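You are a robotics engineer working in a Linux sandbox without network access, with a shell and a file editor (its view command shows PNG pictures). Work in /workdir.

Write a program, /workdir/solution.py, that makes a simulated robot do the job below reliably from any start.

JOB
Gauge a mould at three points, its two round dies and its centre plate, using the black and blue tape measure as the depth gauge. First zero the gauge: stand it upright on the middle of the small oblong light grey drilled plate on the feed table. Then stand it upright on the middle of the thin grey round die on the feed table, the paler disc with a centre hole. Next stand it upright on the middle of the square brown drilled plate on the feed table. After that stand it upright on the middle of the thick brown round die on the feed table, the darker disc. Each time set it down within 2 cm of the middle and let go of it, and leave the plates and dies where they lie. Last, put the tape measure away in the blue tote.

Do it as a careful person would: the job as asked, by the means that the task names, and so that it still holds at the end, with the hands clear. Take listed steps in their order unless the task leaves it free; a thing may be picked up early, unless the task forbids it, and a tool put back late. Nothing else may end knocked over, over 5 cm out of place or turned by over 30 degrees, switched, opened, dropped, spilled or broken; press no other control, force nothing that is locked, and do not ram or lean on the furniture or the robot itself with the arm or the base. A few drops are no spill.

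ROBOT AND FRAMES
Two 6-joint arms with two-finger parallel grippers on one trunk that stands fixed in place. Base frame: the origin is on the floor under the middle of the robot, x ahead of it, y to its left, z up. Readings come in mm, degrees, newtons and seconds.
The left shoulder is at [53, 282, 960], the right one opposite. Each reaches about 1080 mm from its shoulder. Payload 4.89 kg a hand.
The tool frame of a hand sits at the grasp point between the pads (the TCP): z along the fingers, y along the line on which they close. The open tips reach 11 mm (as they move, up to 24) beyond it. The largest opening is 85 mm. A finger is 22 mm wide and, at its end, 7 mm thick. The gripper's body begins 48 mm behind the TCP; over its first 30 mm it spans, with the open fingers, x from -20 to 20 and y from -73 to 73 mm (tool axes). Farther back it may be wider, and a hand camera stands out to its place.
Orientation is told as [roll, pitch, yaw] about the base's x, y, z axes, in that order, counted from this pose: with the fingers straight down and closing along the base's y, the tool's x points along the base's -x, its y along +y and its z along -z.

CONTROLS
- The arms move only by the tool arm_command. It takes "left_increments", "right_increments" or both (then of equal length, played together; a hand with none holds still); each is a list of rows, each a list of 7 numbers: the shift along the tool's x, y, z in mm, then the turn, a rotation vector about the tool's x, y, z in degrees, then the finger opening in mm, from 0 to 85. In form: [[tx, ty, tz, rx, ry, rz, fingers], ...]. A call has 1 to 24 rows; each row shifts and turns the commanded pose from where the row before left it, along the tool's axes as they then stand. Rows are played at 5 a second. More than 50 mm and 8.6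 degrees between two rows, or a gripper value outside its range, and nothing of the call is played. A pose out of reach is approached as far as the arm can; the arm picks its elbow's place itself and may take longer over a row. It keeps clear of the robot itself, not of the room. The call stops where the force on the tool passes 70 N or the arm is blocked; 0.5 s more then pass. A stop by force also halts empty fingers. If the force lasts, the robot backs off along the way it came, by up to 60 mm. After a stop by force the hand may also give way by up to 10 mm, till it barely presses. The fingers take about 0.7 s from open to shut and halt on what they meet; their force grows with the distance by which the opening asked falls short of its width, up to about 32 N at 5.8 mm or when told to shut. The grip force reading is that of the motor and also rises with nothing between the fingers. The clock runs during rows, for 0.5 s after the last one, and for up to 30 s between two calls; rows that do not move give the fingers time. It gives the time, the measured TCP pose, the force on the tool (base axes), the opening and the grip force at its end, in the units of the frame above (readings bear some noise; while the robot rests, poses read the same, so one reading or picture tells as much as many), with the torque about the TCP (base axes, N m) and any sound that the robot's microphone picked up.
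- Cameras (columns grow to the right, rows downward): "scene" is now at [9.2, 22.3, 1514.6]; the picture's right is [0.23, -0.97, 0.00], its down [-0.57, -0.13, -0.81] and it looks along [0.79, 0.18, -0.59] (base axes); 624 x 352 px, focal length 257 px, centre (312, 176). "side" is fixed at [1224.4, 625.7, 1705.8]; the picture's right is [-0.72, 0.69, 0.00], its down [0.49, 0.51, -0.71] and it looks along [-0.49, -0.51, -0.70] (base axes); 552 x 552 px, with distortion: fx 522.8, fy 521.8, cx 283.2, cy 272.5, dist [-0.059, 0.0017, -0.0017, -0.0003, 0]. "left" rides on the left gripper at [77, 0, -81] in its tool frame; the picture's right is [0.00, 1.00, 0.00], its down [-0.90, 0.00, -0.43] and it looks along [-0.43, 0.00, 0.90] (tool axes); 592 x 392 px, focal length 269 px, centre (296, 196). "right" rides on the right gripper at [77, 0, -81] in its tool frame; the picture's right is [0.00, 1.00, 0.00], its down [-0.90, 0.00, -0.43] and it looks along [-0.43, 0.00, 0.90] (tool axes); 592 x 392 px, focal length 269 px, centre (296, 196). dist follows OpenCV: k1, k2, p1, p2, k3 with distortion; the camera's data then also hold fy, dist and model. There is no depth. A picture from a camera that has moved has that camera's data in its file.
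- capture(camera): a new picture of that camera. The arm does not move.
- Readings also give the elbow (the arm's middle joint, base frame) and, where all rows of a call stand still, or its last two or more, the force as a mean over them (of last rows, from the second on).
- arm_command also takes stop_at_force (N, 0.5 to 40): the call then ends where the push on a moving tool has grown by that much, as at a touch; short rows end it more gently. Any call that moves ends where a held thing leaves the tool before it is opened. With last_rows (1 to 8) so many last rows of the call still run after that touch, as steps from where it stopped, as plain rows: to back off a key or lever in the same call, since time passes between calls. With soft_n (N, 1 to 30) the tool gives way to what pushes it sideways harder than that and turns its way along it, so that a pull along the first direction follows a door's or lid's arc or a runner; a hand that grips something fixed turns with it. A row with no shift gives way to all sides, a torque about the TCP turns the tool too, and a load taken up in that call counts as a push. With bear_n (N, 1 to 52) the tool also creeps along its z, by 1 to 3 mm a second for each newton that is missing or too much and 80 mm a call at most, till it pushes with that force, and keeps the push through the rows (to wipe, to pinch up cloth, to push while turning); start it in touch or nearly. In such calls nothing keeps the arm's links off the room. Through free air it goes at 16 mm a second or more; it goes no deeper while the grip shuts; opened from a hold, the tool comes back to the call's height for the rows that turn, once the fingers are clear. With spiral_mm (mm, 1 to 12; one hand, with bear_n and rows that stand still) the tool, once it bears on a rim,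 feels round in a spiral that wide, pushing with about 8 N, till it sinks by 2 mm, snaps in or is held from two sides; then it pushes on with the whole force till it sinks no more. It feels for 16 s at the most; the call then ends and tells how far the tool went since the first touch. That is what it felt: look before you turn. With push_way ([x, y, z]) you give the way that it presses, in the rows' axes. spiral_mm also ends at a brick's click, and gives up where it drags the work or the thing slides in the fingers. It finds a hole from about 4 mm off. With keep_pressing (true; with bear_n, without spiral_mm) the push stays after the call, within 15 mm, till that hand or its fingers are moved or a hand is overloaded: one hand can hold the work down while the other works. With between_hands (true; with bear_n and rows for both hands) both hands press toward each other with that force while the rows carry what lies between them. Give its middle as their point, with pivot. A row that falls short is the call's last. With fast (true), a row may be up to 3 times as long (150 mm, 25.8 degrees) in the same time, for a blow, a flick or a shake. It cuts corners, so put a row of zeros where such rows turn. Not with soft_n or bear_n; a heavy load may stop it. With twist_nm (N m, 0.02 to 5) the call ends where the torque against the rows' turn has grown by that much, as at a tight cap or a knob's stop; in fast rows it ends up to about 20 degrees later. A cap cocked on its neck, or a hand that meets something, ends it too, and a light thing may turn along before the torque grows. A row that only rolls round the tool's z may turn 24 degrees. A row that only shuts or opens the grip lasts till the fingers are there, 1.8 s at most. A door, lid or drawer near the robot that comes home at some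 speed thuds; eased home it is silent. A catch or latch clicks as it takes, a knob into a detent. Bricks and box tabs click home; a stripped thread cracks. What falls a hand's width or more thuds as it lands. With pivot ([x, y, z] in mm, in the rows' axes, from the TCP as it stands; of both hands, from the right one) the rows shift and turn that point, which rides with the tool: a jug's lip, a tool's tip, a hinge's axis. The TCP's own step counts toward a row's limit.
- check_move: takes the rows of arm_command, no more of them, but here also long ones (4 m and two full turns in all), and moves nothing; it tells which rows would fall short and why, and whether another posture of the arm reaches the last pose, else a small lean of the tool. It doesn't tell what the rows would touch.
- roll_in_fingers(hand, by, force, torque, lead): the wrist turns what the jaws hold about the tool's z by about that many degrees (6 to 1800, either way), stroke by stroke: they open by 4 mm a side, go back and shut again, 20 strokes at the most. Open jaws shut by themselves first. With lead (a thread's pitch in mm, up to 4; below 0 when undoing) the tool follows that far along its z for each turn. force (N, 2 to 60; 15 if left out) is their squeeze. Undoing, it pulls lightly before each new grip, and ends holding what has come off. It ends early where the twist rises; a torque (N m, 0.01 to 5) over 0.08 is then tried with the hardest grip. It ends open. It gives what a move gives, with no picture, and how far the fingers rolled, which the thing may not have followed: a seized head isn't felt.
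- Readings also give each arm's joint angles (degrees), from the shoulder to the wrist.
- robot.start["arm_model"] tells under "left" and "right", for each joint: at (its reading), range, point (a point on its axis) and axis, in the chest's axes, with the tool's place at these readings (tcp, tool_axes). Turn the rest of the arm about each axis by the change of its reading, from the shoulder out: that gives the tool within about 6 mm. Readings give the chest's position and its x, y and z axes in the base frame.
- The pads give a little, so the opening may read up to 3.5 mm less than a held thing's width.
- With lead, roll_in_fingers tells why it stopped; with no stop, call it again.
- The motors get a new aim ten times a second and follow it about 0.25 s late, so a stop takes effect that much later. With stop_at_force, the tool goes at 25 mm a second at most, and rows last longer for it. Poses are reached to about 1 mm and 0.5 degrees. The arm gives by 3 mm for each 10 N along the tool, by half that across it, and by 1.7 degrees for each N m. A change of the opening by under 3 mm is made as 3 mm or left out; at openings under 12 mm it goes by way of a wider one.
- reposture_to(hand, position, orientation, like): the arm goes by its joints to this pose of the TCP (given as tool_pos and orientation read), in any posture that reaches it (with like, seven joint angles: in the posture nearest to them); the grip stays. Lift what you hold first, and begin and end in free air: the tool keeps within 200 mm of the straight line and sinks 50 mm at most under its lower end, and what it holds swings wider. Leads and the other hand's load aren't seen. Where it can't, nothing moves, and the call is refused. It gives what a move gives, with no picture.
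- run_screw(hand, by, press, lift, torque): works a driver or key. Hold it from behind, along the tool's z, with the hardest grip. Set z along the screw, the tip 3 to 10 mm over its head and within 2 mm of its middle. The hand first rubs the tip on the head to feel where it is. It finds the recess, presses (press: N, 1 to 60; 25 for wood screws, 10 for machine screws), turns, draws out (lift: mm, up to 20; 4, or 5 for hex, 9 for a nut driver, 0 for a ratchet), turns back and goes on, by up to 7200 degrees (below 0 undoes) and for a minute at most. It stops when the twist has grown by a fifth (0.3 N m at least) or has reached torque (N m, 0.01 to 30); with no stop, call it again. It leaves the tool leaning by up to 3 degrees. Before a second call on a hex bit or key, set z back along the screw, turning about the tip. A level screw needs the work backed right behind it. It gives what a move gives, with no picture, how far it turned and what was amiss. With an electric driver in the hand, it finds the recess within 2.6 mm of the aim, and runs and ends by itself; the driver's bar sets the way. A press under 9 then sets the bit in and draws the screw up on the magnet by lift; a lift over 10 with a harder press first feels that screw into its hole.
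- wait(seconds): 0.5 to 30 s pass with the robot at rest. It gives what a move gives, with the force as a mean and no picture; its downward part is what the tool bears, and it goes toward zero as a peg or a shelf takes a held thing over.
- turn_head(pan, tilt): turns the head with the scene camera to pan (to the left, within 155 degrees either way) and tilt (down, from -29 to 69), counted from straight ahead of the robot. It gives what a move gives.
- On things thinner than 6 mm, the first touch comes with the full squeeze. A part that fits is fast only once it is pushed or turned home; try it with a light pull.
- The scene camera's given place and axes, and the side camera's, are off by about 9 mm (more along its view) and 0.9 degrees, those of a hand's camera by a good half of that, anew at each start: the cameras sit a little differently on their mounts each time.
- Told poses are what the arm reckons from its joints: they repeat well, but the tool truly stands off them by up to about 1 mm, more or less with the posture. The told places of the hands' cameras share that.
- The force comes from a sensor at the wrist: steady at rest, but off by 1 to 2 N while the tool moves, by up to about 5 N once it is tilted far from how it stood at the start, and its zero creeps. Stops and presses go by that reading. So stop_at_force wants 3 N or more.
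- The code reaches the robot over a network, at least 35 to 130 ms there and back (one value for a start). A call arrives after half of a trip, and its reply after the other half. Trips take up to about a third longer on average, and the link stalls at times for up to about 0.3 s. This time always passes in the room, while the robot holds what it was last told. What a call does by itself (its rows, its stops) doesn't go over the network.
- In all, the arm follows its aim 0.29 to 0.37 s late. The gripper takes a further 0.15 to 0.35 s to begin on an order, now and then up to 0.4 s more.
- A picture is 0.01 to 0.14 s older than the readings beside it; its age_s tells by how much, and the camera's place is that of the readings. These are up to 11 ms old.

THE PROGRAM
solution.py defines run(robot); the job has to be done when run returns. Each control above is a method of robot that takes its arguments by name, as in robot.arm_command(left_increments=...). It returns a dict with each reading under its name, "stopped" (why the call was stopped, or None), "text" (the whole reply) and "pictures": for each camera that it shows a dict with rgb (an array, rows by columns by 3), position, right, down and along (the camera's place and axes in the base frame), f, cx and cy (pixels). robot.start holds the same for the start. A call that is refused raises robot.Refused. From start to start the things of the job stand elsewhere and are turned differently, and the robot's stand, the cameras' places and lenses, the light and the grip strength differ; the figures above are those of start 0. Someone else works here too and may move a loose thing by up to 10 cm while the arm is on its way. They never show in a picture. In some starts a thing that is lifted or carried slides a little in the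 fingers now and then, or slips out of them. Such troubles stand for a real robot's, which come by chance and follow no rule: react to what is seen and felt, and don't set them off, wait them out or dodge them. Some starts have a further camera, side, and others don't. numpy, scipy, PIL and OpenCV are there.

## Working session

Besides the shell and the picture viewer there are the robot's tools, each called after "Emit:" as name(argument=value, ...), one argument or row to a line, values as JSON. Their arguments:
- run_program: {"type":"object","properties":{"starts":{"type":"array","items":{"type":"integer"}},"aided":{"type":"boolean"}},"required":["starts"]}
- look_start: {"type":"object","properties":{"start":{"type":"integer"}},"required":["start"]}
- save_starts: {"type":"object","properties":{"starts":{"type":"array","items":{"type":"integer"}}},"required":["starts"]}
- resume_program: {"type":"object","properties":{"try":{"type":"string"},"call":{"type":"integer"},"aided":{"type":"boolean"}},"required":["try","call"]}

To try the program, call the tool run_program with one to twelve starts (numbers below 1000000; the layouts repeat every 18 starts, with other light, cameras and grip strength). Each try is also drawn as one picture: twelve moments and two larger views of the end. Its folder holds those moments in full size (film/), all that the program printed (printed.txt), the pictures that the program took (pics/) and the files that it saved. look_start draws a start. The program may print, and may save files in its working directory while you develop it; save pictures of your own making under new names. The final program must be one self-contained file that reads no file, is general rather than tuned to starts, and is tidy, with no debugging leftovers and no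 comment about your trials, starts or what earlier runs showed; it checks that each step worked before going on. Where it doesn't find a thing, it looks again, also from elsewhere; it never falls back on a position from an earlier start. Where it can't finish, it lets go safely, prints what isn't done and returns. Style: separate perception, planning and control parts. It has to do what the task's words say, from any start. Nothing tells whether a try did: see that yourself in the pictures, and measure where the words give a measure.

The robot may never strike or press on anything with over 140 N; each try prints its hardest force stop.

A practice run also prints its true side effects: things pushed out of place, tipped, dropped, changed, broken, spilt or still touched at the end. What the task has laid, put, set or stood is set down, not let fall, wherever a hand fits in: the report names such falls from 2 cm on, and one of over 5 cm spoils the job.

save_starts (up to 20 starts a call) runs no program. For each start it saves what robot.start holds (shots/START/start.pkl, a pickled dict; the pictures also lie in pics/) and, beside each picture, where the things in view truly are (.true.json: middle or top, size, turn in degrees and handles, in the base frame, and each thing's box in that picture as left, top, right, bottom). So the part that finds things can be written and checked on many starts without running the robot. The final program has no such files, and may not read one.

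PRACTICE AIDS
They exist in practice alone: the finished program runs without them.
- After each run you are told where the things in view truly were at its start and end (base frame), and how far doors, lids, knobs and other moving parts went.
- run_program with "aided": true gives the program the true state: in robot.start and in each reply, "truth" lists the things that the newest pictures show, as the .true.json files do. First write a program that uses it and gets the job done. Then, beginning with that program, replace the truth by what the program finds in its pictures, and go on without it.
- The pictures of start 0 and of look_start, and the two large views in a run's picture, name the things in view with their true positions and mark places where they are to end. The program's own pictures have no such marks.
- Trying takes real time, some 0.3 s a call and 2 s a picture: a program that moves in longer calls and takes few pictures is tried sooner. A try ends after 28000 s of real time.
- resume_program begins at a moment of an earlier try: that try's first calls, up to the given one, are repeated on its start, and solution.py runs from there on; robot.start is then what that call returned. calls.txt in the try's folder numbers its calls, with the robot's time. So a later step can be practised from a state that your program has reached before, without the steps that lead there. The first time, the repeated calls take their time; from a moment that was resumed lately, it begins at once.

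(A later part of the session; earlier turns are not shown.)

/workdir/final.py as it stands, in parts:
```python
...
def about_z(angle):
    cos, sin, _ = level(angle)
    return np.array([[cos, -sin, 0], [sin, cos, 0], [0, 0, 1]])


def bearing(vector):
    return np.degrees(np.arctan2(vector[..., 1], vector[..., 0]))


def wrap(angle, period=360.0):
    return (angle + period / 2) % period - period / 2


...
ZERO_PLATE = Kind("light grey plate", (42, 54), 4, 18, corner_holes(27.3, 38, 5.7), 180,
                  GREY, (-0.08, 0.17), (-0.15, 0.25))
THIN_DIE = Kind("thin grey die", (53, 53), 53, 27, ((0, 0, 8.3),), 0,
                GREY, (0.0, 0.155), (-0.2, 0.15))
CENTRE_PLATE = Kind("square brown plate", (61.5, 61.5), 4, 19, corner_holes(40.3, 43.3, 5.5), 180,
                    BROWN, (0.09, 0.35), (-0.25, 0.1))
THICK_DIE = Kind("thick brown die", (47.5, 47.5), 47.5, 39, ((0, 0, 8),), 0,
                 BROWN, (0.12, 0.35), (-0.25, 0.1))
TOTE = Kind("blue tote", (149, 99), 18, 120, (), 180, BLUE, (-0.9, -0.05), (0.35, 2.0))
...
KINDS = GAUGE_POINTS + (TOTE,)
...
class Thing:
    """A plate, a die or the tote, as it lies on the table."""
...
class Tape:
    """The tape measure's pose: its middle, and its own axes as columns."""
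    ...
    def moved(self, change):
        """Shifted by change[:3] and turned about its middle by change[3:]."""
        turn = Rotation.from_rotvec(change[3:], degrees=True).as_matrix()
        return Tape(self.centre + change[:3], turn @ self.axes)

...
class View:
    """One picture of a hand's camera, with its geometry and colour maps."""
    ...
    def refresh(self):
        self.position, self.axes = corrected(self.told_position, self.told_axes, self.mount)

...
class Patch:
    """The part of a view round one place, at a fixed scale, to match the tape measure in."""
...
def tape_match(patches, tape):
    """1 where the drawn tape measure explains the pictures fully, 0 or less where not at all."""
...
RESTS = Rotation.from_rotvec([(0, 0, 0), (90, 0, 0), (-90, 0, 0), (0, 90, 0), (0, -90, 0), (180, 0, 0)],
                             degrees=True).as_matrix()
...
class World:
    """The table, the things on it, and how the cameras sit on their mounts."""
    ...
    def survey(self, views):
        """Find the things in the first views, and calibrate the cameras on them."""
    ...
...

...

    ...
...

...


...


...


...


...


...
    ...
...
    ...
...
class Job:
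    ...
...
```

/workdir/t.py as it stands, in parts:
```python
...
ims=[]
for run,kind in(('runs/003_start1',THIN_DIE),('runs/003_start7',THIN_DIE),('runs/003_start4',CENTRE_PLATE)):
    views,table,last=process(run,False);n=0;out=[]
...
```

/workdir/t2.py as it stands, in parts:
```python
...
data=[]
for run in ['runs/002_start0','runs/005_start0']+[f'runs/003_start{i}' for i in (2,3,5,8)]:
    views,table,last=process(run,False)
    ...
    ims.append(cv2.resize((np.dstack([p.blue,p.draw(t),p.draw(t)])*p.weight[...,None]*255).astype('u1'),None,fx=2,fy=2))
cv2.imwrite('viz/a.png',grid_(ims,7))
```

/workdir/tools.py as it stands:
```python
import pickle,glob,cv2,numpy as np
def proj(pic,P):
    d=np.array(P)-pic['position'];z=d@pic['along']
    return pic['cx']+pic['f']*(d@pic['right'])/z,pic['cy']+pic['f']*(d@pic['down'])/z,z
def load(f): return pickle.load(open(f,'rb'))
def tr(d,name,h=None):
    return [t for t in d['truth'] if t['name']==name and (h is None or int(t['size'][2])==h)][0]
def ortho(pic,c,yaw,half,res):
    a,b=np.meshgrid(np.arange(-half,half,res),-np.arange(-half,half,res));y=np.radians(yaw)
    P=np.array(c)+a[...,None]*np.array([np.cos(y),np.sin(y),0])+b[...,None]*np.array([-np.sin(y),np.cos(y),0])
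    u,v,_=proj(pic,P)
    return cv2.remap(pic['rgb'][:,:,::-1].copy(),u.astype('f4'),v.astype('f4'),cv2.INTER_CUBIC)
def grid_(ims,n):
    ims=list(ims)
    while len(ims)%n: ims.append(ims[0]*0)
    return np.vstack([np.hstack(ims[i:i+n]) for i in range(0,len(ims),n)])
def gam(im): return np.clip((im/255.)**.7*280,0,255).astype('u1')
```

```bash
    def relief(self):
        """The height of the table and the known things at each cell of the map."""
        heights = np.zeros(CELLS.shape[:2], np.float32)
        for kind, thing in self.things.items():
            outside = thing.outside(CELLS)
            top = kind.height
            if kind is TOTE:
                top = np.interp(-outside, (TOTE_WALL, TOTE_WALL + TOTE_TAPER), (top, TOTE_FLOOR))
            heights = np.maximum(heights, np.where(outside < 0, top, 0).astype(np.float32))
        return heights + np.float32(self.table)

    def backdrop(self, view):
        """How blue a view would be without the tape measure, and where that is sure."""
        tote = np.zeros_like(view.hand)
        if TOTE in self.things:
            tote = view.silhouette(self.things[TOTE].hull(self.table))
        sure = (view.hand == 0) & ((grow(tote, 4) & grow(1 - tote, 4)) == 0)
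        return tote.astype(np.float32), sure.astype(np.float32)

    def tape_spots(self, view, near):
        """Places in a view that may be the tape measure, those nearest to near first."""
        spots = odd_spots(view, self.backdrop(view), self.table + TAPE_HALF[2])
        spots = [spot for spot in spots if self.front - 30 < spot[0] < MAP_XS[-1] and abs(spot[1]) < MAP_YS[-1]]
        return sorted(spots, key=lambda spot: apart(spot, near))

    def settled(self, tape):
        """The pose squared up and set on the top under it, or None if it leans on something."""
        axes, lean = squared_up(tape.axes)
        squared = Tape(tape.centre, axes)
        gap = squared.bottom - self.relief()[cell_of(tape.centre)]
        return Tape(tape.centre - gap * UP, axes) if lean < 10 and abs(gap) < 10 else None

    def confirm_tape(self, view, expected):
        """The tape measure's pose if the view shows it about as expected, else None."""
        patches = [Patch(view, expected.centre, self.backdrop(view))]
        tape = fit_tape(patches, expected, SLIDING)
        turn = np.degrees(Rotation.from_matrix(tape.axes @ expected.axes.T).magnitude())
        near = apart(tape.centre, expected.centre) < 12 and turn < 15
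        return tape if near and tape_match(patches, tape) > 0.7 else None

    def identify_tape(self, views, near):
        """The tape measure's pose, however it lies, from several views of one place; or None."""
        patches = []
        for view in views:
            spots = self.tape_spots(view, near)
            if spots and apart(spots[0], near) < 90:
                patches.append(Patch(view, spots[0], self.backdrop(view)))
        if len(patches) < 2:
            return None
        poses = [fit_tape(patches, guess, ANY_WAY) for guess in tape_guesses(patches)]
        scored = [(tape_match(patches, pose), pose) for pose in poses]
        for pose in filter(None, map(self.settled, poses)):
            pose = fit_tape(patches, pose, SLIDING)
            scored.append((tape_match(patches, pose) + 0.03, pose))
        match, tape = max(scored, key=lambda item: item[0])
        return tape if match > 0.6 else None
E
cat > src/e_plan.py <<'E'


# ======================================================================================
# Planning
# ======================================================================================
# A hand's pose is [x, y, z, heading, lean, bank]: its camera stands out towards the heading,
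# and its fingers lean from straight down towards the heading too.

DOWN = np.diag([1.0, -1.0, -1.0])
ARM_BASE = {"right": np.array([60.0, -420.0, 960.0]), "left": np.array([60.0, 420.0, 960.0])}
TOOL_LENGTH, WRIST_LINK, WRIST_OFFSET, FULL_STRETCH = 242.0, 100.0, 134.0, 808.0
CAMERA_PLACE = np.array([77.0, 0.0, -81.0])
WIDEST = 85.0
HOVER = 75.0         # the open hand waits this far above a grasp
CLEARANCE = 32.0     # what travels keeps this far above what it passes
EMPTY_FLOOR = 100.0  # the empty hand takes nothing as lower, since the tape measure may stand there
NO_WAY = 1e4         # the cost of what can't be done
RADII = (8.0, 20.0, 42.0, 55.0)

Posture = namedtuple("Posture", "stretch roll bend wrists")
Grasp = namedtuple("Grasp", "place axes width opening cost")  # the hand in the tape measure's frame
Move = namedtuple("Move", "side grasp goal")                  # goal: a Kind, or None for a free spot


def hand_axes(angles):
    return Rotation.from_euler("ZYX", np.multiply(angles, (1, -1, 1)), degrees=True).as_matrix() @ DOWN


def hand_pose(tcp, axes):
    angles = Rotation.from_matrix(axes @ DOWN).as_euler("ZYX", degrees=True) * (1, -1, 1)
    return np.concatenate([tcp, angles], axis=-1)


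def raised(pose, height):
    return pose + height * np.eye(6)[2]


def posture(side, tcp, axes):
    """How the arm stands for these hand poses: how far it is stretched, how far its last joint
    has rolled, how well its wrist is bent (0 is singular) and where its three wrist joints are."""
    sign = 1 if side == "right" else -1
    x, y, z = np.moveaxis(axes, -1, 0)
    third = tcp - TOOL_LENGTH * z - ARM_BASE[side]
    offset = np.minimum(WRIST_OFFSET / np.linalg.norm(third[..., :2], axis=-1), 1)
    across = level(bearing(third) - sign * np.degrees(np.arcsin(offset)) + 90)
    link = np.cross(z, across)
    bend = np.linalg.norm(link, axis=-1)
    second = third - WRIST_LINK * link / np.maximum(bend, 1e-6)[..., None]
    first = second - sign * WRIST_OFFSET * across
    roll = np.degrees(np.arctan2((link * y).sum(-1), -(link * x).sum(-1)))
    wrists = np.stack([first, second, third], -2) + ARM_BASE[side]
    return Posture(np.linalg.norm(first, axis=-1), roll, bend, wrists)


def reach_cost(side, tcp, axes):
    arm = posture(side, tcp, axes)
    beyond = (arm.stretch > FULL_STRETCH) | (arm.stretch < 250) | (np.abs(arm.roll) > 168) | (arm.bend < 0.45)
    return (NO_WAY * beyond + (np.maximum(arm.stretch - 760, 0) / 25) ** 2
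            + (np.maximum(np.abs(arm.roll) - 150, 0) / 15) ** 2)


def hand_balls(opening, width):
    """Balls (x, y, z, index of the radius) in the tool frame that cover a hand
    while its fingers close from opening to width."""
    tip, finger = tip_reach(width), opening / 2 + 4
    return np.vstack([grid((-5, 5), (-finger, finger), (tip - 6, tip - 22), [0]),
                      grid((-5, 5), (-width / 2 - 4, width / 2 + 4), [tip - 6], [0]),
                      grid([0], (-finger - 10, finger + 10), [tip - 52], [1]),
                      grid([0], (-55, -25, 25, 55), [-72], [1]),
                      grid((55, 82), [0], [-100], [1]),
                      grid([0], [0], (-125, -165, -205), [2])])


def loaded_balls(grasp):
    """The same for a hand with the tape measure in it."""
    inside = grid(*[(-half, 0, half) for half in TAPE_HALF - RADII[0]])
    tape = np.column_stack([(inside - grasp.place) @ grasp.axes, np.zeros(len(inside))])
    return np.vstack([hand_balls(grasp.width, grasp.width), tape])


class Obstacles:
    """Height maps of what the arms must miss: the known things, and what is merely doubtful."""

    def __init__(self, world, floor=0.0):
        known = np.maximum(world.relief(), np.float32(world.table + floor))
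        clutter = np.where(CELLS[..., 0] < world.front + 30, 0, world.clutter) + world.table
        self.doubtful = np.maximum(grow(known, 12 / CELL), clutter.astype(np.float32))
        self.grown = np.array([[grow(heights, radius / CELL) + radius for radius in RADII]
                               for heights in (known, self.doubtful)])

    def gaps(self, side, tcp, axes, balls):
        """How far each hand pose may sink before it meets a known thing, and a doubtful one."""
        centres = np.concatenate([tcp[:, None] + np.einsum("nij,mj->nmi", axes, balls[:, :3]),
                                  posture(side, tcp, axes).wrists], axis=1)
        sizes = np.append(balls[:, 3], [3, 3, 3]).astype(int)
        return (centres[..., 2] - self.grown[(slice(None), sizes, *cell_of(centres))]).min(-1)

    def cost(self, side, tcp, axes, balls):
        known, doubtful = self.gaps(side, tcp, axes, balls)
        return NO_WAY * (known < 0) + np.clip(-doubtful, 0, 80) / 4 + 4 * (doubtful < 0)

    def hides(self, eyes, target):
        """Whether anything may stand between each eye and the target."""
        points = target + np.linspace(0.1, 0.9, 25)[:, None, None] * (eyes - target)
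        return (points[..., 2] < self.doubtful[cell_of(points)]).any(0)


def route(side, start, goal, obstacles, balls):
    """Poses from start to goal: straight, but within reach and over whatever is in the way."""
    short = wrap(goal[3] - start[3])
    paths = []
    for turn in (short, short - np.copysign(360, short)):
        end = np.concatenate([goal[:3], [start[3] + turn], goal[4:]])
        count = int(max(apart(start, end) / 10, np.abs(end - start)[3:].max() / 3)) + 2
        paths.append(np.linspace(start, end, count))
    path = min(paths, key=lambda p: np.abs(posture(side, p[:, :3], hand_axes(p[:, 3:])).roll).max())
    end, axes = path[-1].copy(), hand_axes(path[:, 3:])
    inward = unit((ARM_BASE[side] - path[:, :3]) * (1, 1, 0))
    for _ in range(3):
        excess = np.maximum(posture(side, path[:, :3], axes).stretch - FULL_STRETCH, 0)
        path[:, :3] += inward * excess[:, None]
        known, doubtful = obstacles.gaps(side, path[:, :3], axes, balls)
        path[:, 2] += np.maximum(np.maximum(CLEARANCE - known, 10 - doubtful), 0)
    path[:, 2] = maximum_filter1d(path[:, 2], 7)
    return np.vstack([start, path, end])


# ---- where to look from ----------------------------------------------------------------

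def aimed(target, angles, distance, sideways=0.0):
    """Hand poses whose camera shows the target a little above the fingers, from this distance."""
    ray = unit(np.array([-0.33, 0.0, 0.94]) + np.multiply.outer(sideways, (0, 1, 0)))
    axes = hand_axes(angles)
    return hand_pose(target - np.einsum("...ij,...j->...i", axes, distance * ray + CAMERA_PLACE), axes)


def vantage(side, now, target, distance, earlier, obstacles):
    """The cost and pose of a clear look at the target, from another way than the earlier eyes."""
    options = grid(np.arange(0, 360, 15), np.arange(-20, 51, 10), [0], (-0.5, 0, 0.5))
    poses = aimed(target, options[:, :3], distance, options[:, 3])
    tcp, axes = poses[:, :3], hand_axes(poses[:, 3:])
    eyes = tcp + axes @ CAMERA_PLACE
    cost = reach_cost(side, tcp, axes) + obstacles[1].cost(side, tcp, axes, hand_balls(WIDEST, WIDEST))
    cost += 15 * obstacles[0].hides(eyes, target) + np.linalg.norm(tcp - now[:3], axis=1) / 200
    cost += np.abs(posture(side, tcp, axes).roll - posture(side, now[:3], hand_axes(now[3:])).roll) / 100
    cost += ((np.degrees(np.arccos(unit(eyes - target)[:, 2].clip(-1, 1))) - 30) / 10) ** 2
    for eye in earlier:
        cost += 12 * np.exp(-(np.linalg.norm(unit(eyes - target) - unit(eye - target), axis=1) / 0.5) ** 2)
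    return cost.min(), poses[cost.argmin()]


# ---- how to take the tape measure and where to set it down -----------------------------

def all_grasps():
    """Grasps across the tape measure's faces, its length or its height, from every way round."""
    grasps = []
    for axis, depths, cost in ((1, (18, 5), 0), (0, (7, -2), 12), (2, (7, -2), 14)):
        width = 2 * TAPE_HALF[axis]
        for sign, (cos, sin), depth in product((1, -1), ring(36), depths):
            closing = sign * np.eye(3)[axis]
            along = cos * np.eye(3)[axis - 1] + sin * np.eye(3)[axis - 2]
            axes = np.column_stack([np.cross(closing, along), closing, along])
            grasps.append(Grasp((depth - tip_reach(width)) * along, axes, width, min(width + 34, WIDEST),
                                cost + 8 * (depth != depths[0])))
    return grasps


GRASPS = all_grasps()


def holding(tape, grasp):
    """The hand's pose that has this grasp on a tape measure in this pose."""
    return hand_pose(tape.to_world(grasp.place), tape.axes @ grasp.axes)


def held(pose, grasp):
    """The tape measure's pose in a hand that has this grasp on it."""
    axes = hand_axes(pose[3:]) @ grasp.axes.T
    return Tape(pose[:3] - axes @ grasp.place, axes)


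class Planner:
    """Chooses arms, grasps and ways to set down so that all the steps left stay within reach."""

    def __init__(self, world):
        self.world = world
        self.obstacles = Obstacles(world)

    def free_spot(self):
        """A bare place on the table, in easy reach of both hands, to change grasps at."""
        bare = (self.obstacles.doubtful < self.world.table + 1) & (CELLS[..., 0] > self.world.front)
        room = cv2.distanceTransform(bare.astype(np.uint8), cv2.DIST_L2, 5) * CELL
        score = np.minimum(room, 110) - 0.15 * apart(CELLS, np.array([640.0, 0.0]))
        return CELLS.reshape(-1, 2)[score.argmax()]

    def endings(self, goal):
        """The poses in which the tape measure may be left at a goal."""
        if goal is None:
            places, rests = [np.append(self.free_spot(), self.world.table)], RESTS
        elif goal is TOTE:
            offsets = np.array([(0, 0), (45, 0), (-45, 0), (0, 22), (0, -22)])
            places, rests = self.world.things[TOTE].to_world(offsets, self.world.table + TOTE_FLOOR), RESTS[:3]
        else:
            places, rests = [np.append(self.world.things[goal].centre, self.world.table + goal.height)], RESTS[:1]
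        return [Tape(place + UP * (np.abs(rest[2]) @ TAPE_HALF), about_z(yaw) @ rest)
                for place, rest, yaw in product(places, rests, range(0, 360, 15))]

    def hold_costs(self, tapes):
        """The cost of holding the tape measure: by arm, by grasp and by each of these poses."""
        centres, turns = np.array([t.centre for t in tapes]), np.array([t.axes for t in tapes])
        places, tools = np.array([g.place for g in GRASPS]), np.array([g.axes for g in GRASPS])
        widths = np.array([g.width for g in GRASPS])
        steep = tools[:, :, 2] @ turns[:, 2].T < -0.49
        flat = np.abs(tools[:, :, 1] @ turns[:, 2].T) < 0.7
        costs = np.full((len(SIDES), len(GRASPS), len(tapes)), NO_WAY)
        for width, opening in {(g.width, g.opening) for g in GRASPS}:
            grasp, tape = np.nonzero(steep & flat & (widths == width)[:, None])
            axes = turns[tape] @ tools[grasp]
            tcp = centres[tape] + np.einsum("nij,nj->ni", turns[tape], places[grasp])
            comfort = ((axes[:, 2, 0] - 0.34) / 0.35) ** 2 + (axes[:, 2, 1] / 0.3) ** 2
            for i, side in enumerate(SIDES):
                costs[i, grasp, tape] = (comfort + reach_cost(side, tcp, axes)
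                                         + reach_cost(side, tcp + 130 * UP, axes)
                                         + self.obstacles.cost(side, tcp, axes, hand_balls(opening, width)))
        return costs

    def ending_costs(self, goal, later):
        """The endings at a goal, and their costs by arm and grasp with all later steps counted in."""
        endings = self.endings(goal)
        costs = self.hold_costs(endings)
        if goal is None:
            onward = self.ending_costs(later[0], later[1:])[1].min(-1)
            once_more = (costs + self.taking_cost(costs, onward)).min(-1) + 15
            return endings, costs + self.taking_cost(costs, np.minimum(onward, once_more)) + 15
        if later:
            onward = self.ending_costs(later[0], later[1:])[1].min(-1)
            return endings, costs + np.minimum(self.taking_cost(costs, onward), 60 + onward.min() % NO_WAY)
        return endings, costs

    @staticmethod
    def taking_cost(costs, onward):
        """The least cost of going on from each pose, given that of going on with each grasp."""
        return (costs + (onward + [grasp.cost for grasp in GRASPS])[..., None]).min((0, 1))

    def move(self, tape, goals, side_now, failures):
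        """The best next move towards the first goal, or None. Shuns hand poses that have failed."""
        taking = self.hold_costs([tape])[..., 0] + [grasp.cost for grasp in GRASPS]
        taking += [[2 * (side != side_now)] for side in SIDES]
        for pose in failures:
            if apart(pose, tape.centre) < 30:
                failed = tape.axes.T @ hand_axes(pose[3:])
                taking += [15 * (np.trace(failed.T @ grasp.axes) > 2.7) for grasp in GRASPS]
        options = []
        for goal, later in ((goals[0], goals[1:]), (None, goals)):
            costs = taking + self.ending_costs(goal, later)[1].min(-1)
            side, grasp = np.unravel_index(costs.argmin(), costs.shape)
            options.append((costs.min(), Move(SIDES[side], GRASPS[grasp], goal)))
        cost, move = min(options, key=lambda option: option[0])
        return move if cost < NO_WAY else None

    def ending(self, move, later, now):
        """The best pose to leave the tape measure in, for a hand now at this pose; or None."""
        endings, costs = self.ending_costs(move.goal, later)
        index = next(i for i, grasp in enumerate(GRASPS) if grasp is move.grasp)
        poses = np.array([now] + [holding(ending, move.grasp) for ending in endings])
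        rolls = posture(move.side, poses[:, :3], hand_axes(poses[:, 3:])).roll
        costs = costs[SIDES.index(move.side), index] + np.abs(rolls[1:] - rolls[0]) / 40
        return endings[costs.argmin()] if costs.min() < NO_WAY else None
E
sed -i 's/^from dataclasses import dataclass/from dataclasses import dataclass\nfrom itertools import product/' src/a_models.py
cat > src/f_control.py <<'E'


# ======================================================================================
# Control
# ======================================================================================

Pace = namedtuple("Pace", "mm degrees")  # the longest step of a row
BRISK, STEADY, CAREFUL, CREEP = Pace(40, 7), Pace(18, 5), Pace(5, 2), Pace(3, 1)
ROWS_A_CALL = 24


class Setback(Exception):
    """A step went wrong in a way that another attempt may mend."""


class Arm:
    """One arm with its gripper and its camera."""

    def __init__(self, robot, side):
        self.robot, self.side = robot, side
        self.opening = WIDEST
        self.read(robot.start)

    def read(self, reply):
        turn = Rotation.from_euler("xyz", reply[f"{self.side}_orientation"], degrees=True)
        self.axes = turn.as_matrix() @ np.diag([-1.0, 1.0, -1.0])
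        self.tcp = np.array(reply[f"{self.side}_tool_pos"], float)
        self.pose = hand_pose(self.tcp, self.axes)
        self.width = reply[f"{self.side}_width"]

    def command(self, steps, **guard):
        """Play steps (shift and turn); return why the call stopped, or None."""
        rows = [[float(value) for value in (*step, self.opening)] for step in steps]
        reply = self.robot.arm_command(**{f"{self.side}_increments": rows}, **guard)
        self.read(reply)
        return reply["stopped"]

    def follow(self, path, pace, **guard):
        """Move along a path of poses, easing in and out; return why it stopped, or None."""
        changes = np.diff(path, axis=0)
        lengths = np.maximum(np.linalg.norm(changes[:, :3], axis=1) / pace.mm,
                             np.linalg.norm(changes[:, 3:], axis=1) / pace.degrees)
        marks = np.append(0, np.cumsum(lengths + 1e-9))
        ends = np.linspace(0, marks[-1], int(marks[-1] / (ROWS_A_CALL - 2)) + 2)
        for begin, end in zip(ends, ends[1:]):
            rows = np.arange(int(end - begin) + 3)
            shares = np.cumsum(np.minimum(np.minimum(rows + 1, len(rows) - rows), 2.5))
            places = begin + (end - begin) * shares / shares[-1]
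            poses = np.column_stack([np.interp(places, marks, column) for column in path.T])
            tcp, axes, steps = self.tcp, self.axes, []
            for next_tcp, next_axes in zip(poses[:, :3], hand_axes(poses[:, 3:])):
                turn = Rotation.from_matrix(axes.T @ next_axes).as_rotvec(degrees=True)
                steps.append([*(axes.T @ (next_tcp - tcp)), *turn])
                tcp, axes = next_tcp, next_axes
            stop = self.command(steps, **guard)
            if stop:
                return stop
            if np.linalg.norm(self.tcp - tcp) > 12:
                return "the arm fell short"
        return None

    def straight_to(self, pose, pace, **guard):
        goal = pose.copy()
        goal[3] = self.pose[3] + wrap(pose[3] - self.pose[3])
        return self.follow(np.array([self.pose, goal]), pace, **guard)

    def rise(self, height, pace=STEADY):
        return self.straight_to(raised(self.pose, height), pace)

    def grip(self, opening):
        self.opening = opening
        self.command([np.zeros(6)])

    def holds(self, grasp):
        return self.opening == 0 and abs(self.width - grasp.width) < 7

    def lower_onto(self, pose, beyond):
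        """Feel down to where the held thing rests: at pose, or up to beyond mm lower.

        A touch well above pose is tried again, harder, to be sure that it is one.
        """
        force = 4
        for _ in range(4):
            height = self.tcp[2]
            way = np.array([self.pose, raised(self.pose, pose[2] - beyond - height)])
            if not self.follow(way, CREEP, stop_at_force=force):
                return False
            if self.width < 10 or self.tcp[2] < pose[2] + 5 or (force > 4 and self.tcp[2] > height - 6):
                return True
            force = 7
        return False

    def view(self, mount):
        picture = self.robot.capture(camera=self.side)["pictures"][self.side]
        return View(picture, self.side, mount, self.tcp, self.axes, self.width)
E
cat > src/g_job.py <<'E'


# ======================================================================================
# The job
# ======================================================================================

PARKED = {"right": np.array([420.0, -330.0, 1200.0, 180, 0, 0]),
          "left": np.array([420.0, 330.0, 1200.0, 180, 0, 0])}
# Looks over the table: the place aimed at, the hand's heading and lean, and the distance.
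SURVEY = {"left": (((700, 200), 180, -5, 450), ((760, 170), 260, 5, 420), ((760, 130), 335, 40, 400)),
          "right": (((720, -130), 180, -5, 450), ((800, -170), 100, 0, 420), ((800, -100), 25, 40, 400))}
SEARCH_PLACES = grid((600, 900), (0, -300, 300))
ON_THE_MIDDLE = 12.0  # of the 20 mm allowed; the rest is left for the cameras' error
ATTEMPTS = 10         # moves of the tape measure for one step of the job


class GiveUp(Exception):
    """The job can't be finished."""


class Job:
    """Looks, plans, moves and checks, step by step."""

    def __init__(self, robot):
        self.robot = robot
        self.arms = {side: Arm(robot, side) for side in SIDES}
        self.arm = self.arms["right"]  # the arm at work; the other one is parked
        self.world = World()
        self.tape = None      # the tape measure's pose, while it is known and not in a hand
        self.last_seen = np.array([700.0, 0.0, BENCH_HEIGHT])
        self.grasp = None     # the grasp, while the hand holds it
        self.taken_at = None  # the hand's pose when it took hold
        self.failures = []    # hand poses at which a grasp has failed

    # ---- moving and looking ----

    def travel(self, pose):
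        """Take the hand to a pose over everything on the way, with or without the tape measure."""
        arm = self.arm
        if self.grasp:
            obstacles, balls, pace = Obstacles(self.world), loaded_balls(self.grasp), STEADY
        else:
            obstacles, balls, pace = Obstacles(self.world, EMPTY_FLOOR), hand_balls(WIDEST, WIDEST), BRISK
        path = route(arm.side, arm.pose, pose, obstacles, balls)
        if path[1, 2] > path[0, 2] + 10:
            self.check(arm.follow(path[:2], STEADY))
            path = path[1:]
        self.check(arm.follow(path, pace))

    def check(self, stop):
        if self.grasp and not self.arm.holds(self.grasp):
            self.last_seen, self.grasp = held(self.arm.pose, self.grasp).centre, None
            raise Setback("the tape measure slipped out of the fingers")
        if stop:
            raise Setback(f"the arm stopped: {stop}")

    def use(self, side):
        if side != self.arm.side:
            self.travel(PARKED[self.arm.side])
            self.arm = self.arms[side]

    def look(self):
        """Take a picture from where the hand is; return it and the kinds that it shows."""
        view = self.arm.view(self.world.mounts[self.arm.side])
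        tape = held(self.arm.pose, self.grasp) if self.grasp else self.tape
        return view, self.world.update(view, tape)

    def look_at(self, place, distance, earlier=()):
        """Look at a place with the empty hand that is best for it, from a new direction."""
        obstacles = Obstacles(self.world), Obstacles(self.world, EMPTY_FLOOR + CLEARANCE)
        eyes = [view.position for view in earlier]
        options = []
        for side, arm in self.arms.items():
            cost, pose = vantage(side, arm.pose, place, distance, eyes, obstacles)
            options.append((cost + 8 * (arm is not self.arm), side, pose))
        cost, side, pose = min(options, key=lambda option: option[0])
        if cost < NO_WAY:
            self.use(side)
            self.travel(pose)
        return self.look()

    def survey(self):
        views = []
        for side, looks in SURVEY.items():
            self.use(side)
            for place, heading, lean, distance in looks:
                self.travel(aimed(np.append(place, BENCH_HEIGHT), (heading, lean, 0), distance))
                views.append(self.arm.view(self.world.mounts[side]))
        self.world.survey(views)
        for kind in KINDS:
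            if kind not in self.world.things:
                self.find(kind)
        self.find_tape(views[::-1])

    def search_places(self, first):
        """Places to look at for a thing: where it was last seen, twice, then all over the table."""
        places = [first[:2]] * 2 + sorted(SEARCH_PLACES, key=lambda place: apart(place, first))
        return [np.append(place, self.world.table + 40) for place in places]

    def find(self, kind):
        """Look until a plate, a die or the tote shows."""
        last = self.world.things.get(kind)
        views = []
        for place in self.search_places(last.centre if last else SEARCH_PLACES.mean(0)):
            view, shown = self.look_at(place, 380, views[-1:])
            if kind in shown:
                return
            views.append(view)
        raise GiveUp(f"the {kind.name} can't be found")

    def find_tape(self, views=()):
        """Look for spots like the tape measure, and at each of them closely, until it is found."""
        self.tape = None
        views, places, ruled_out = list(views), self.search_places(self.last_seen), []
        seen = []
        while views or places:
            view = views.pop(0) if views else self.look_at(places.pop(0), 380, seen[-1:])[0]
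            seen.append(view)
            for spot in self.world.tape_spots(view, self.last_seen)[:2]:
                if sum(apart(spot, other) < 60 for other in ruled_out) > 1:
                    continue
                closer = []
                for _ in range(3):
                    closer.append(self.look_at(spot, 300, closer)[0])
                self.tape = self.world.identify_tape(closer, spot)
                if self.tape:
                    self.last_seen = self.tape.centre
                    return
                ruled_out.append(spot)
        raise GiveUp("the tape measure can't be found")

    # ---- handling the tape measure ----

    def take(self, move):
        """Take hold of the tape measure, after a last look at it from just above."""
        self.use(move.side)
        arm, grasp = self.arm, move.grasp
        arm.opening = grasp.opening
        self.travel(raised(holding(self.tape, grasp), HOVER))
        tape = self.world.confirm_tape(self.look()[0], self.tape)
        self.tape = None
        if not tape:
            self.failures.append(arm.pose)
            raise Setback("the tape measure isn't where it was")
        pose = holding(tape, grasp)
        self.check(arm.straight_to(raised(pose, HOVER - 15), CAREFUL))
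        if not arm.straight_to(pose, CAREFUL, stop_at_force=6):
            arm.grip(0)
        if not arm.holds(grasp):
            self.failures.append(pose)
            raise Setback("the fingers didn't get hold of the tape measure")
        self.grasp, self.taken_at = grasp, arm.pose

    def carry(self, move, later):
        """Bring the tape measure over its goal as that lies now; return the pose to set it in."""
        for _ in range(4):
            ending = Planner(self.world).ending(move, later, self.arm.pose)
            if not ending:
                break
            pose = holding(ending, self.grasp)
            above = raised(pose, CLEARANCE + TOTE.height * (move.goal is TOTE))
            self.travel(above)
            if move.goal is None:
                return pose
            before = self.world.things[move.goal]
            if not self.shows(move.goal, above):
                break
            now = self.world.things[move.goal]
            turned = move.goal is TOTE and abs(wrap(now.yaw - before.yaw, 180)) > 4
            if apart(now.centre, before.centre) < 8 and not turned:
                pose[:2] += now.centre - before.centre
                return pose
        raise Setback("there is no way to set the tape measure down there")

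    def shows(self, kind, above):
        """Whether the goal shows past the held tape measure, from here or from a little aside."""
        if kind in self.look()[1]:
            return True
        for turn, height in ((180, 15), (90, 30), (270, 30)):
            pose = raised(above, height)
            pose[:3] += 70 * level(above[3] + turn)
            if reach_cost(self.arm.side, pose[:3], hand_axes(pose[3:])) < NO_WAY:
                self.travel(pose)
                if kind in self.look()[1]:
                    self.travel(above)
                    return True
        self.unsure.add(kind)
        return False

    def set_down(self, pose):
        """Lower the tape measure till it rests, let go and take the hand up, clear of it."""
        arm, grasp = self.arm, self.grasp
        self.check(arm.straight_to(raised(pose, CLEARANCE), STEADY))
        rests = arm.lower_onto(pose, held(pose, grasp).bottom - self.world.table + 10)
        self.check(None if rests else "nothing bore the tape measure")
        expected = held(np.concatenate([arm.tcp[:2], pose[2:]]), grasp)
        arm.grip(grasp.opening)
        self.grasp, self.last_seen = None, expected.centre
        self.check(arm.rise(HOVER))
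        return expected

    def recover(self):
        """After a setback: put back what is still held, and get the hand open and clear."""
        if self.grasp:
            try:
                self.travel(raised(self.taken_at, CLEARANCE))
                self.set_down(self.taken_at)
                return
            except Setback:
                if self.grasp:
                    self.arm.lower_onto(self.arm.pose, self.arm.tcp[2] - self.world.table)
                    self.grasp = None
        if self.arm.width > 10:
            self.arm.grip(WIDEST)
        self.arm.rise(np.clip(self.world.table + 160 - self.arm.tcp[2], 20, 150))
        self.arm.grip(WIDEST)

    # ---- the steps ----

    def is_at(self, kind):
        """Whether the tape measure now stands or lies as this step asks."""
        thing, tape = self.world.things[kind], self.tape
        if kind is TOTE:
            return thing.outside(tape.centre) < -TOTE_WALL and tape.centre[2] < self.world.table + 70
        return (tape.tilt < 8 and apart(tape.centre, thing.centre) < ON_THE_MIDDLE
                and abs(tape.bottom - self.world.table - kind.height) < 8)

    def bring_to(self, goals):
        """Set the tape measure down at the first of the goals, and see that it is there."""
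        goal = goals[0]
        for _ in range(ATTEMPTS):
            try:
                if not self.tape:
                    self.find_tape()
                while self.unsure:
                    self.find(self.unsure.pop())
                move = Planner(self.world).move(self.tape, goals, self.arm.side, self.failures)
                if not move:
                    raise GiveUp("no hand can take the tape measure where it lies")
                self.take(move)
                expected = self.set_down(self.carry(move, goals[1:] if move.goal else goals))
                self.tape = expected
                view, shown = self.look()
                self.tape = self.world.confirm_tape(view, expected)
                if not self.tape:
                    self.find_tape()
                if move.goal:
                    if goal not in shown:
                        self.find(goal)
                    if self.is_at(goal):
                        return
            except Setback as setback:
                print(f"On the way to the {goal.name}: {setback}.")
                self.recover()
        raise GiveUp(f"the tape measure couldn't be set down at the {goal.name}")

    def withdraw(self):
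        try:
            self.travel(PARKED[self.arm.side])
        except Setback as setback:
            print(f"While parking: {setback}.")


def run(robot):
    job, goals = Job(robot), list(KINDS)
    job.unsure = set()
    try:
        job.survey()
        while goals:
            job.bring_to(goals)
            print(f"Done: {goals.pop(0).name}.")
    except (GiveUp, Setback, robot.Refused) as reason:
        print(f"Stopping, since {reason}. Not done: {', '.join(goal.name for goal in goals)}.")
        job.recover()
    job.withdraw()
E
cat > build.sh <<'E'
#!/bin/sh
# build.sh [dev]
cd /workdir
cat src/a_models.py src/b_view.py src/c_tape.py src/d_world.py src/e_plan.py src/f_control.py src/g_job.py > final.py
if [ -n "$1" ]; then cat final.py src/$1.py > solution.py; else cp final.py solution.py; fi
E
chmod +x build.sh; ./build.sh; python -c "import final" && wc -l final.py; ls shots/0 shots/0/pics
```

```text
1373 final.py
shots/0:
pics
start.pkl

shots/0/pics:
000_left.json
000_left.png
000_left.true.json
000_right.json
000_right.png
000_right.true.json
000_scene.json
000_scene.png
000_scene.true.json
000_side.json
000_side.png
000_side.true.json
```

```bash
cd /workdir && cat > tp.py <<'E'
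from final import *
import json,glob,time,sys
NAMES={ZERO_PLATE:('drilled plate',18),THIN_DIE:('round die',27),CENTRE_PLATE:('drilled plate',19),THICK_DIE:('round die',39),TOTE:('dispatch tote',120)}
def layout(i):
    T={}
    for f in glob.glob(f'shots/{i}/pics/*.true.json'):
        for t in json.load(open(f))['things']:
            if 'size' in t:T[t['name'],int(t['size'][2])]=t
    w=World();w.clutter[:]=0;w.front=400
    for k in KINDS:
        if NAMES[k] not in T: return None,None
        t=T[NAMES[k]];w.things[k]=Thing(k,np.array(t['centre'][:2]),t['yaw'])
    t=T['tape measure',67]
    return w,Tape(np.array(t['centre'])+[0,0,.5],about_z(t['yaw']))
def sim(w,tape,goals,side='right'):
    out=[];goals=list(goals)
    for _ in range(9):
        if not goals:break
        P=Planner(w);m=P.move(tape,goals,side,[])
        if not m: out.append('NONE');break
        side=m.side;p=holding(tape,m.grasp);e=P.ending(m,goals[1:] if m.goal else goals,p);q=holding(e,m.grasp)
        path=route(side,p,raised(q,CLEARANCE+120*(m.goal is TOTE)),P.obstacles,loaded_balls(m.grasp))
        bot=max(held(x,m.grasp).bottom for x in path)-780
        st=max(posture(side,x[:3],hand_axes(x[3:])).stretch for x in (p,q))
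        out.append(f"{side[0]}{int(m.grasp.width)}{'s' if m.grasp.cost in(8,20,22) else ''} {p[3]:.0f}/{p[4]:.0f}>{path[-1,3]:.0f}/{q[4]:.0f} h{bot:.0f} s{st:.0f}"+('' if m.goal else ' SPOT'))
        tape=e
        if m.goal:goals.pop(0)
    return out
if __name__=='__main__':
  for i in range(18):
    w,tape=layout(i)
    if not w: print(i,'incomplete');continue
    t=time.time();o=sim(w,tape,KINDS);print(i,' | '.join(o),'%.1fs'%(time.time()-t))
E
python tp.py
```

```text
0 r32 90/20>90/20 h50 s653 | r32 -90/20>-30/20 h59 s745 | r32 -30/30>-15/30 h59 s743 | r32 -15/30>0/30 h71 s743 | l32 180/10>195/10 h156 s747 5.2s
1 r32 90/30>75/30 h50 s751 | r32 75/20>60/20 h59 s693 | r32 60/40>75/40 h59 s729 | r32 75/50>45/50 h71 s761 | l32 45/30>45/30 h156 s734 5.1s
2 r32 90/20>75/20 h50 s606 | r32 75/20>75/20 h59 s735 | r32 75/20>90/20 h59 s735 | r32 90/20>105/20 h71 s724 | r32 105/30>90/30 h156 s755 5.1s
3 r32 90/20>75/20 h50 s581 | r32 75/20>60/20 h59 s595 | r32 60/20>60/20 h59 s743 | r32 60/20>75/20 h71 s743 | l32 -105/20>-135/20 h156 s704 5.0s
4 r32 90/20>75/20 h50 s577 | r32 -105/20>-60/20 h59 s726 | r32 -60/20>-60/20 h59 s726 | r32 -60/20>0/20 h71 s734 | r32 0/20>15/20 h156 s779 5.6s
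5 r32 90/30>75/30 h50 s603 | r32 75/20>75/20 h59 s672 | r32 75/20>90/20 h59 s700 | r32 90/20>75/20 h71 s739 | r32 75/20>75/20 h156 s754 5.4s
6 r32 90/20>75/20 h50 s606 | r32 75/20>60/20 h59 s643 | r32 60/20>75/20 h59 s710 | r32 75/30>75/30 h71 s747 | l32 -105/20>-45/20 h156 s724 5.3s
7 r32 90/20>75/20 h50 s608 | r32 -105/20>-60/20 h59 s730 | r32 -60/20>0/20 h59 s735 | l32 0/30>15/30 h71 s745 | l32 15/30>45/30 h156 s740 5.5s
8 r32 90/20>75/20 h50 s673 | r32 75/20>75/20 h59 s606 | r32 75/30>75/30 h59 s719 | r32 75/40>45/40 h71 s743 | l32 45/30>45/30 h156 s760 5.8s
9 r32 90/20>75/20 h50 s606 | r32 75/20>60/20 h59 s654 | r32 60/20>75/20 h59 s692 | r32 75/30>90/30 h71 s729 | r32 90/20>375/20 h156 s762 5.5s
10 r32 90/20>75/20 h50 s616 | r32 -105/20>-30/20 h59 s762 | r32 -30/30>-15/30 h59 s736 | r32 -15/20>0/20 h71 s758 | l32 0/20>60/20 h156 s701 5.1s
11 r32 90/20>75/20 h50 s575 | r32 75/20>75/20 h59 s626 | r32 -105/20>-75/20 h59 s720 | r32 -75/20>-15/20 h71 s742 | r32 -15/20>15/20 h156 s767 5.0s
12 r32 90/20>75/20 h50 s654 | r32 -105/20>-60/20 h59 s726 | r32 -60/20>-45/20 h59 s738 | r32 -45/30>-0/30 h71 s725 | l32 0/30>45/30 h156 s725 4.7s
13 r32 90/20>75/20 h50 s620 | r32 75/20>60/20 h59 s602 | r32 60/20>90/20 h59 s719 | l32 -90/20>-45/20 h71 s748 | l32 -45/20>-30/20 h156 s731 4.7s
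14 r32 90/20>75/20 h50 s434 | r32 75/20>75/20 h59 s630 | r32 75/20>90/20 h59 s639 | r32 90/20>105/20 h71 s736 | r32 105/20>60/20 h156 s736 4.8s
15 r32 90/20>75/20 h50 s674 | r32 75/20>60/20 h59 s582 | r32 -120/30>-15/30 h59 s756 | r32 -15/40>0/40 h71 s784 | l32 0/20>30/20 h156 s747 4.8s
16 r32 90/20>75/20 h50 s487 | r32 75/20>60/20 h59 s645 | r32 60/20>75/20 h59 s679 | r32 75/20>90/20 h71 s732 | r32 90/20>75/20 h156 s752 5.2s
17 r32 90/20>75/20 h50 s401 | r32 75/20>75/20 h59 s554 | r32 75/20>90/20 h59 s554 | r32 90/20>105/20 h71 s648 | r32 105/20>135/20 h156 s648 5.3s
```

```bash
cd /workdir && cat > t3.py <<'E'
from final import *
from tools import *
import time,itertools
def build(run):
    fs=sorted(glob.glob(run+'/snap*'))
    w=World();ds=[load(f) for f in fs]
    vs=[View(d['pic'],f.split('/')[-1].split('_')[1],w.mounts[f.split('/')[-1].split('_')[1]],d['p'],d['R'],d['width']) for d,f in zip(ds,fs)]
    t=time.time();w.survey([v for v,d in zip(vs,ds) if d['width']>50][:12]);print('survey',time.time()-t,w.table,w.front,len(w.things))
    for v in vs:v.refresh()
    return w,vs,ds
def report(w,vs,ds,idx,rest):
    t=tr(ds[idx[0]],'tape measure');c=np.array(t['centre']);t0=time.time()
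    tp=w.identify_tape([vs[i] for i in idx],c+[15,-10,0])
    if not tp: print(idx,'none');return
    A=about_z(t['yaw'])@RESTS[rest]
    P=[Patch(vs[i],tp.centre,w.backdrop(vs[i])) for i in idx]
    print(idx,ds[idx[0]]['tag'],(tp.centre-c).round(1),'rot %.0f'%np.degrees(Rotation.from_matrix(tp.axes@A.T).magnitude()),'match %.2f'%tape_match(P,tp),'%.1fs'%(time.time()-t0))
w,vs,ds=build('runs/005_start0')
for b,rest in((2,2),(8,0),(14,1)):
    for idx in((0,2,4),(1,3,5),(0,1),(3,4)): report(w,vs,ds,[b+i for i in idx],rest)
w,vs,ds=build('runs/003_start4')
report(w,vs,ds,[len(vs)-2,len(vs)-1],2)
for v,d in zip(vs,ds):
    if d['tag'][:-1] in('pre','after'):
        t=tr(d,'tape measure');e=Tape(np.array(t['centre'])+[0,0,.4],about_z(t['yaw']))
        r=w.confirm_tape(v,e.moved(np.array([5,-4,0,0,0,6.])))
        print(d['tag'],r and ((r.centre-e.centre).round(1),round(float(wrap(bearing(r.axes[:,0])-t['yaw'])),1)),[s.round().tolist() for s in w.tape_spots(v,e.centre)])
cv2.imwrite('viz/a.png',cv2.resize(cv2.applyColorMap(w.clutter[::-1,::-1].astype('u1'),cv2.COLORMAP_JET),None,fx=3,fy=3,interpolation=0))
E
python t3.py
```

```text
survey 6.133112668991089 779.6148496306654 510.0 3
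[2, 4, 6] lying [ 0.5  0.1 -0.4] rot 0 match 0.98 1.0s
[3, 5, 7] lying [ 0.7  0.1 -0.4] rot 0 match 0.97 1.0s
[2, 3] lying [ 0.6 -0.2 -0.4] rot 1 match 0.97 0.7s
[5, 6] lying [ 0.7  0.5 -0.4] rot 1 match 0.98 0.9s
[8, 10, 12] erected [0.3 0.  0.1] rot 0 match 0.97 1.2s
[9, 11, 13] erected [ 0.4 -0.3  0.1] rot 0 match 0.97 1.1s
[8, 9] erected [ 0.4 -0.2  0.1] rot 0 match 0.98 0.8s
[11, 12] erected [ 0.4 -0.2  0.1] rot 0 match 0.96 0.9s
[14, 16, 18] lyingB [ 0.5  0.3 -0.4] rot 1 match 0.97 1.0s
[15, 17, 19] lyingB [ 0.5  0.2 -0.4] rot 2 match 0.97 1.0s
[14, 15] lyingB [ 0.4  0.3 -0.4] rot 3 match 0.96 0.7s
[17, 18] lyingB [ 0.7  0.3 -0.4] rot 1 match 0.98 0.9s
survey 3.492262840270996 781.915585469085 235.0 5
[29, 30] fallen [-0.1  0.8  1.9] rot 1 match 0.97 0.8s
pre0 (array([-0.8,  0.4,  0. ]), 0.1) [[707.0, -118.0, 815.0]]
after0 (array([-0.4,  0.8,  0. ]), 0.2) [[632.0, -256.0, 815.0]]
pre1 (array([-1.1, -0.1,  0. ]), 0.0) [[633.0, -273.0, 815.0]]
after1 (array([-1.1, -0.2,  0. ]), -0.3) [[907.0, -301.0, 815.0]]
pre2 (array([-1.2, -0.2,  0. ]), -0.4) [[907.0, -301.0, 815.0]]
after2 (array([-1. , -0.5,  0. ]), 0.2) [[843.0, -151.0, 815.0]]
pre3 (array([-0.8, -0.1,  0. ]), 0.1) [[842.0, -151.0, 815.0]]
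after3 (array([-0.4,  0. ,  0. ]), -0.1) [[842.0, 24.0, 815.0], [607.0, 146.0, 815.0]]
pre4 (array([-0.6, -0.2,  0. ]), 0.1) [[842.0, 23.0, 815.0], [607.0, 145.0, 815.0]]
```

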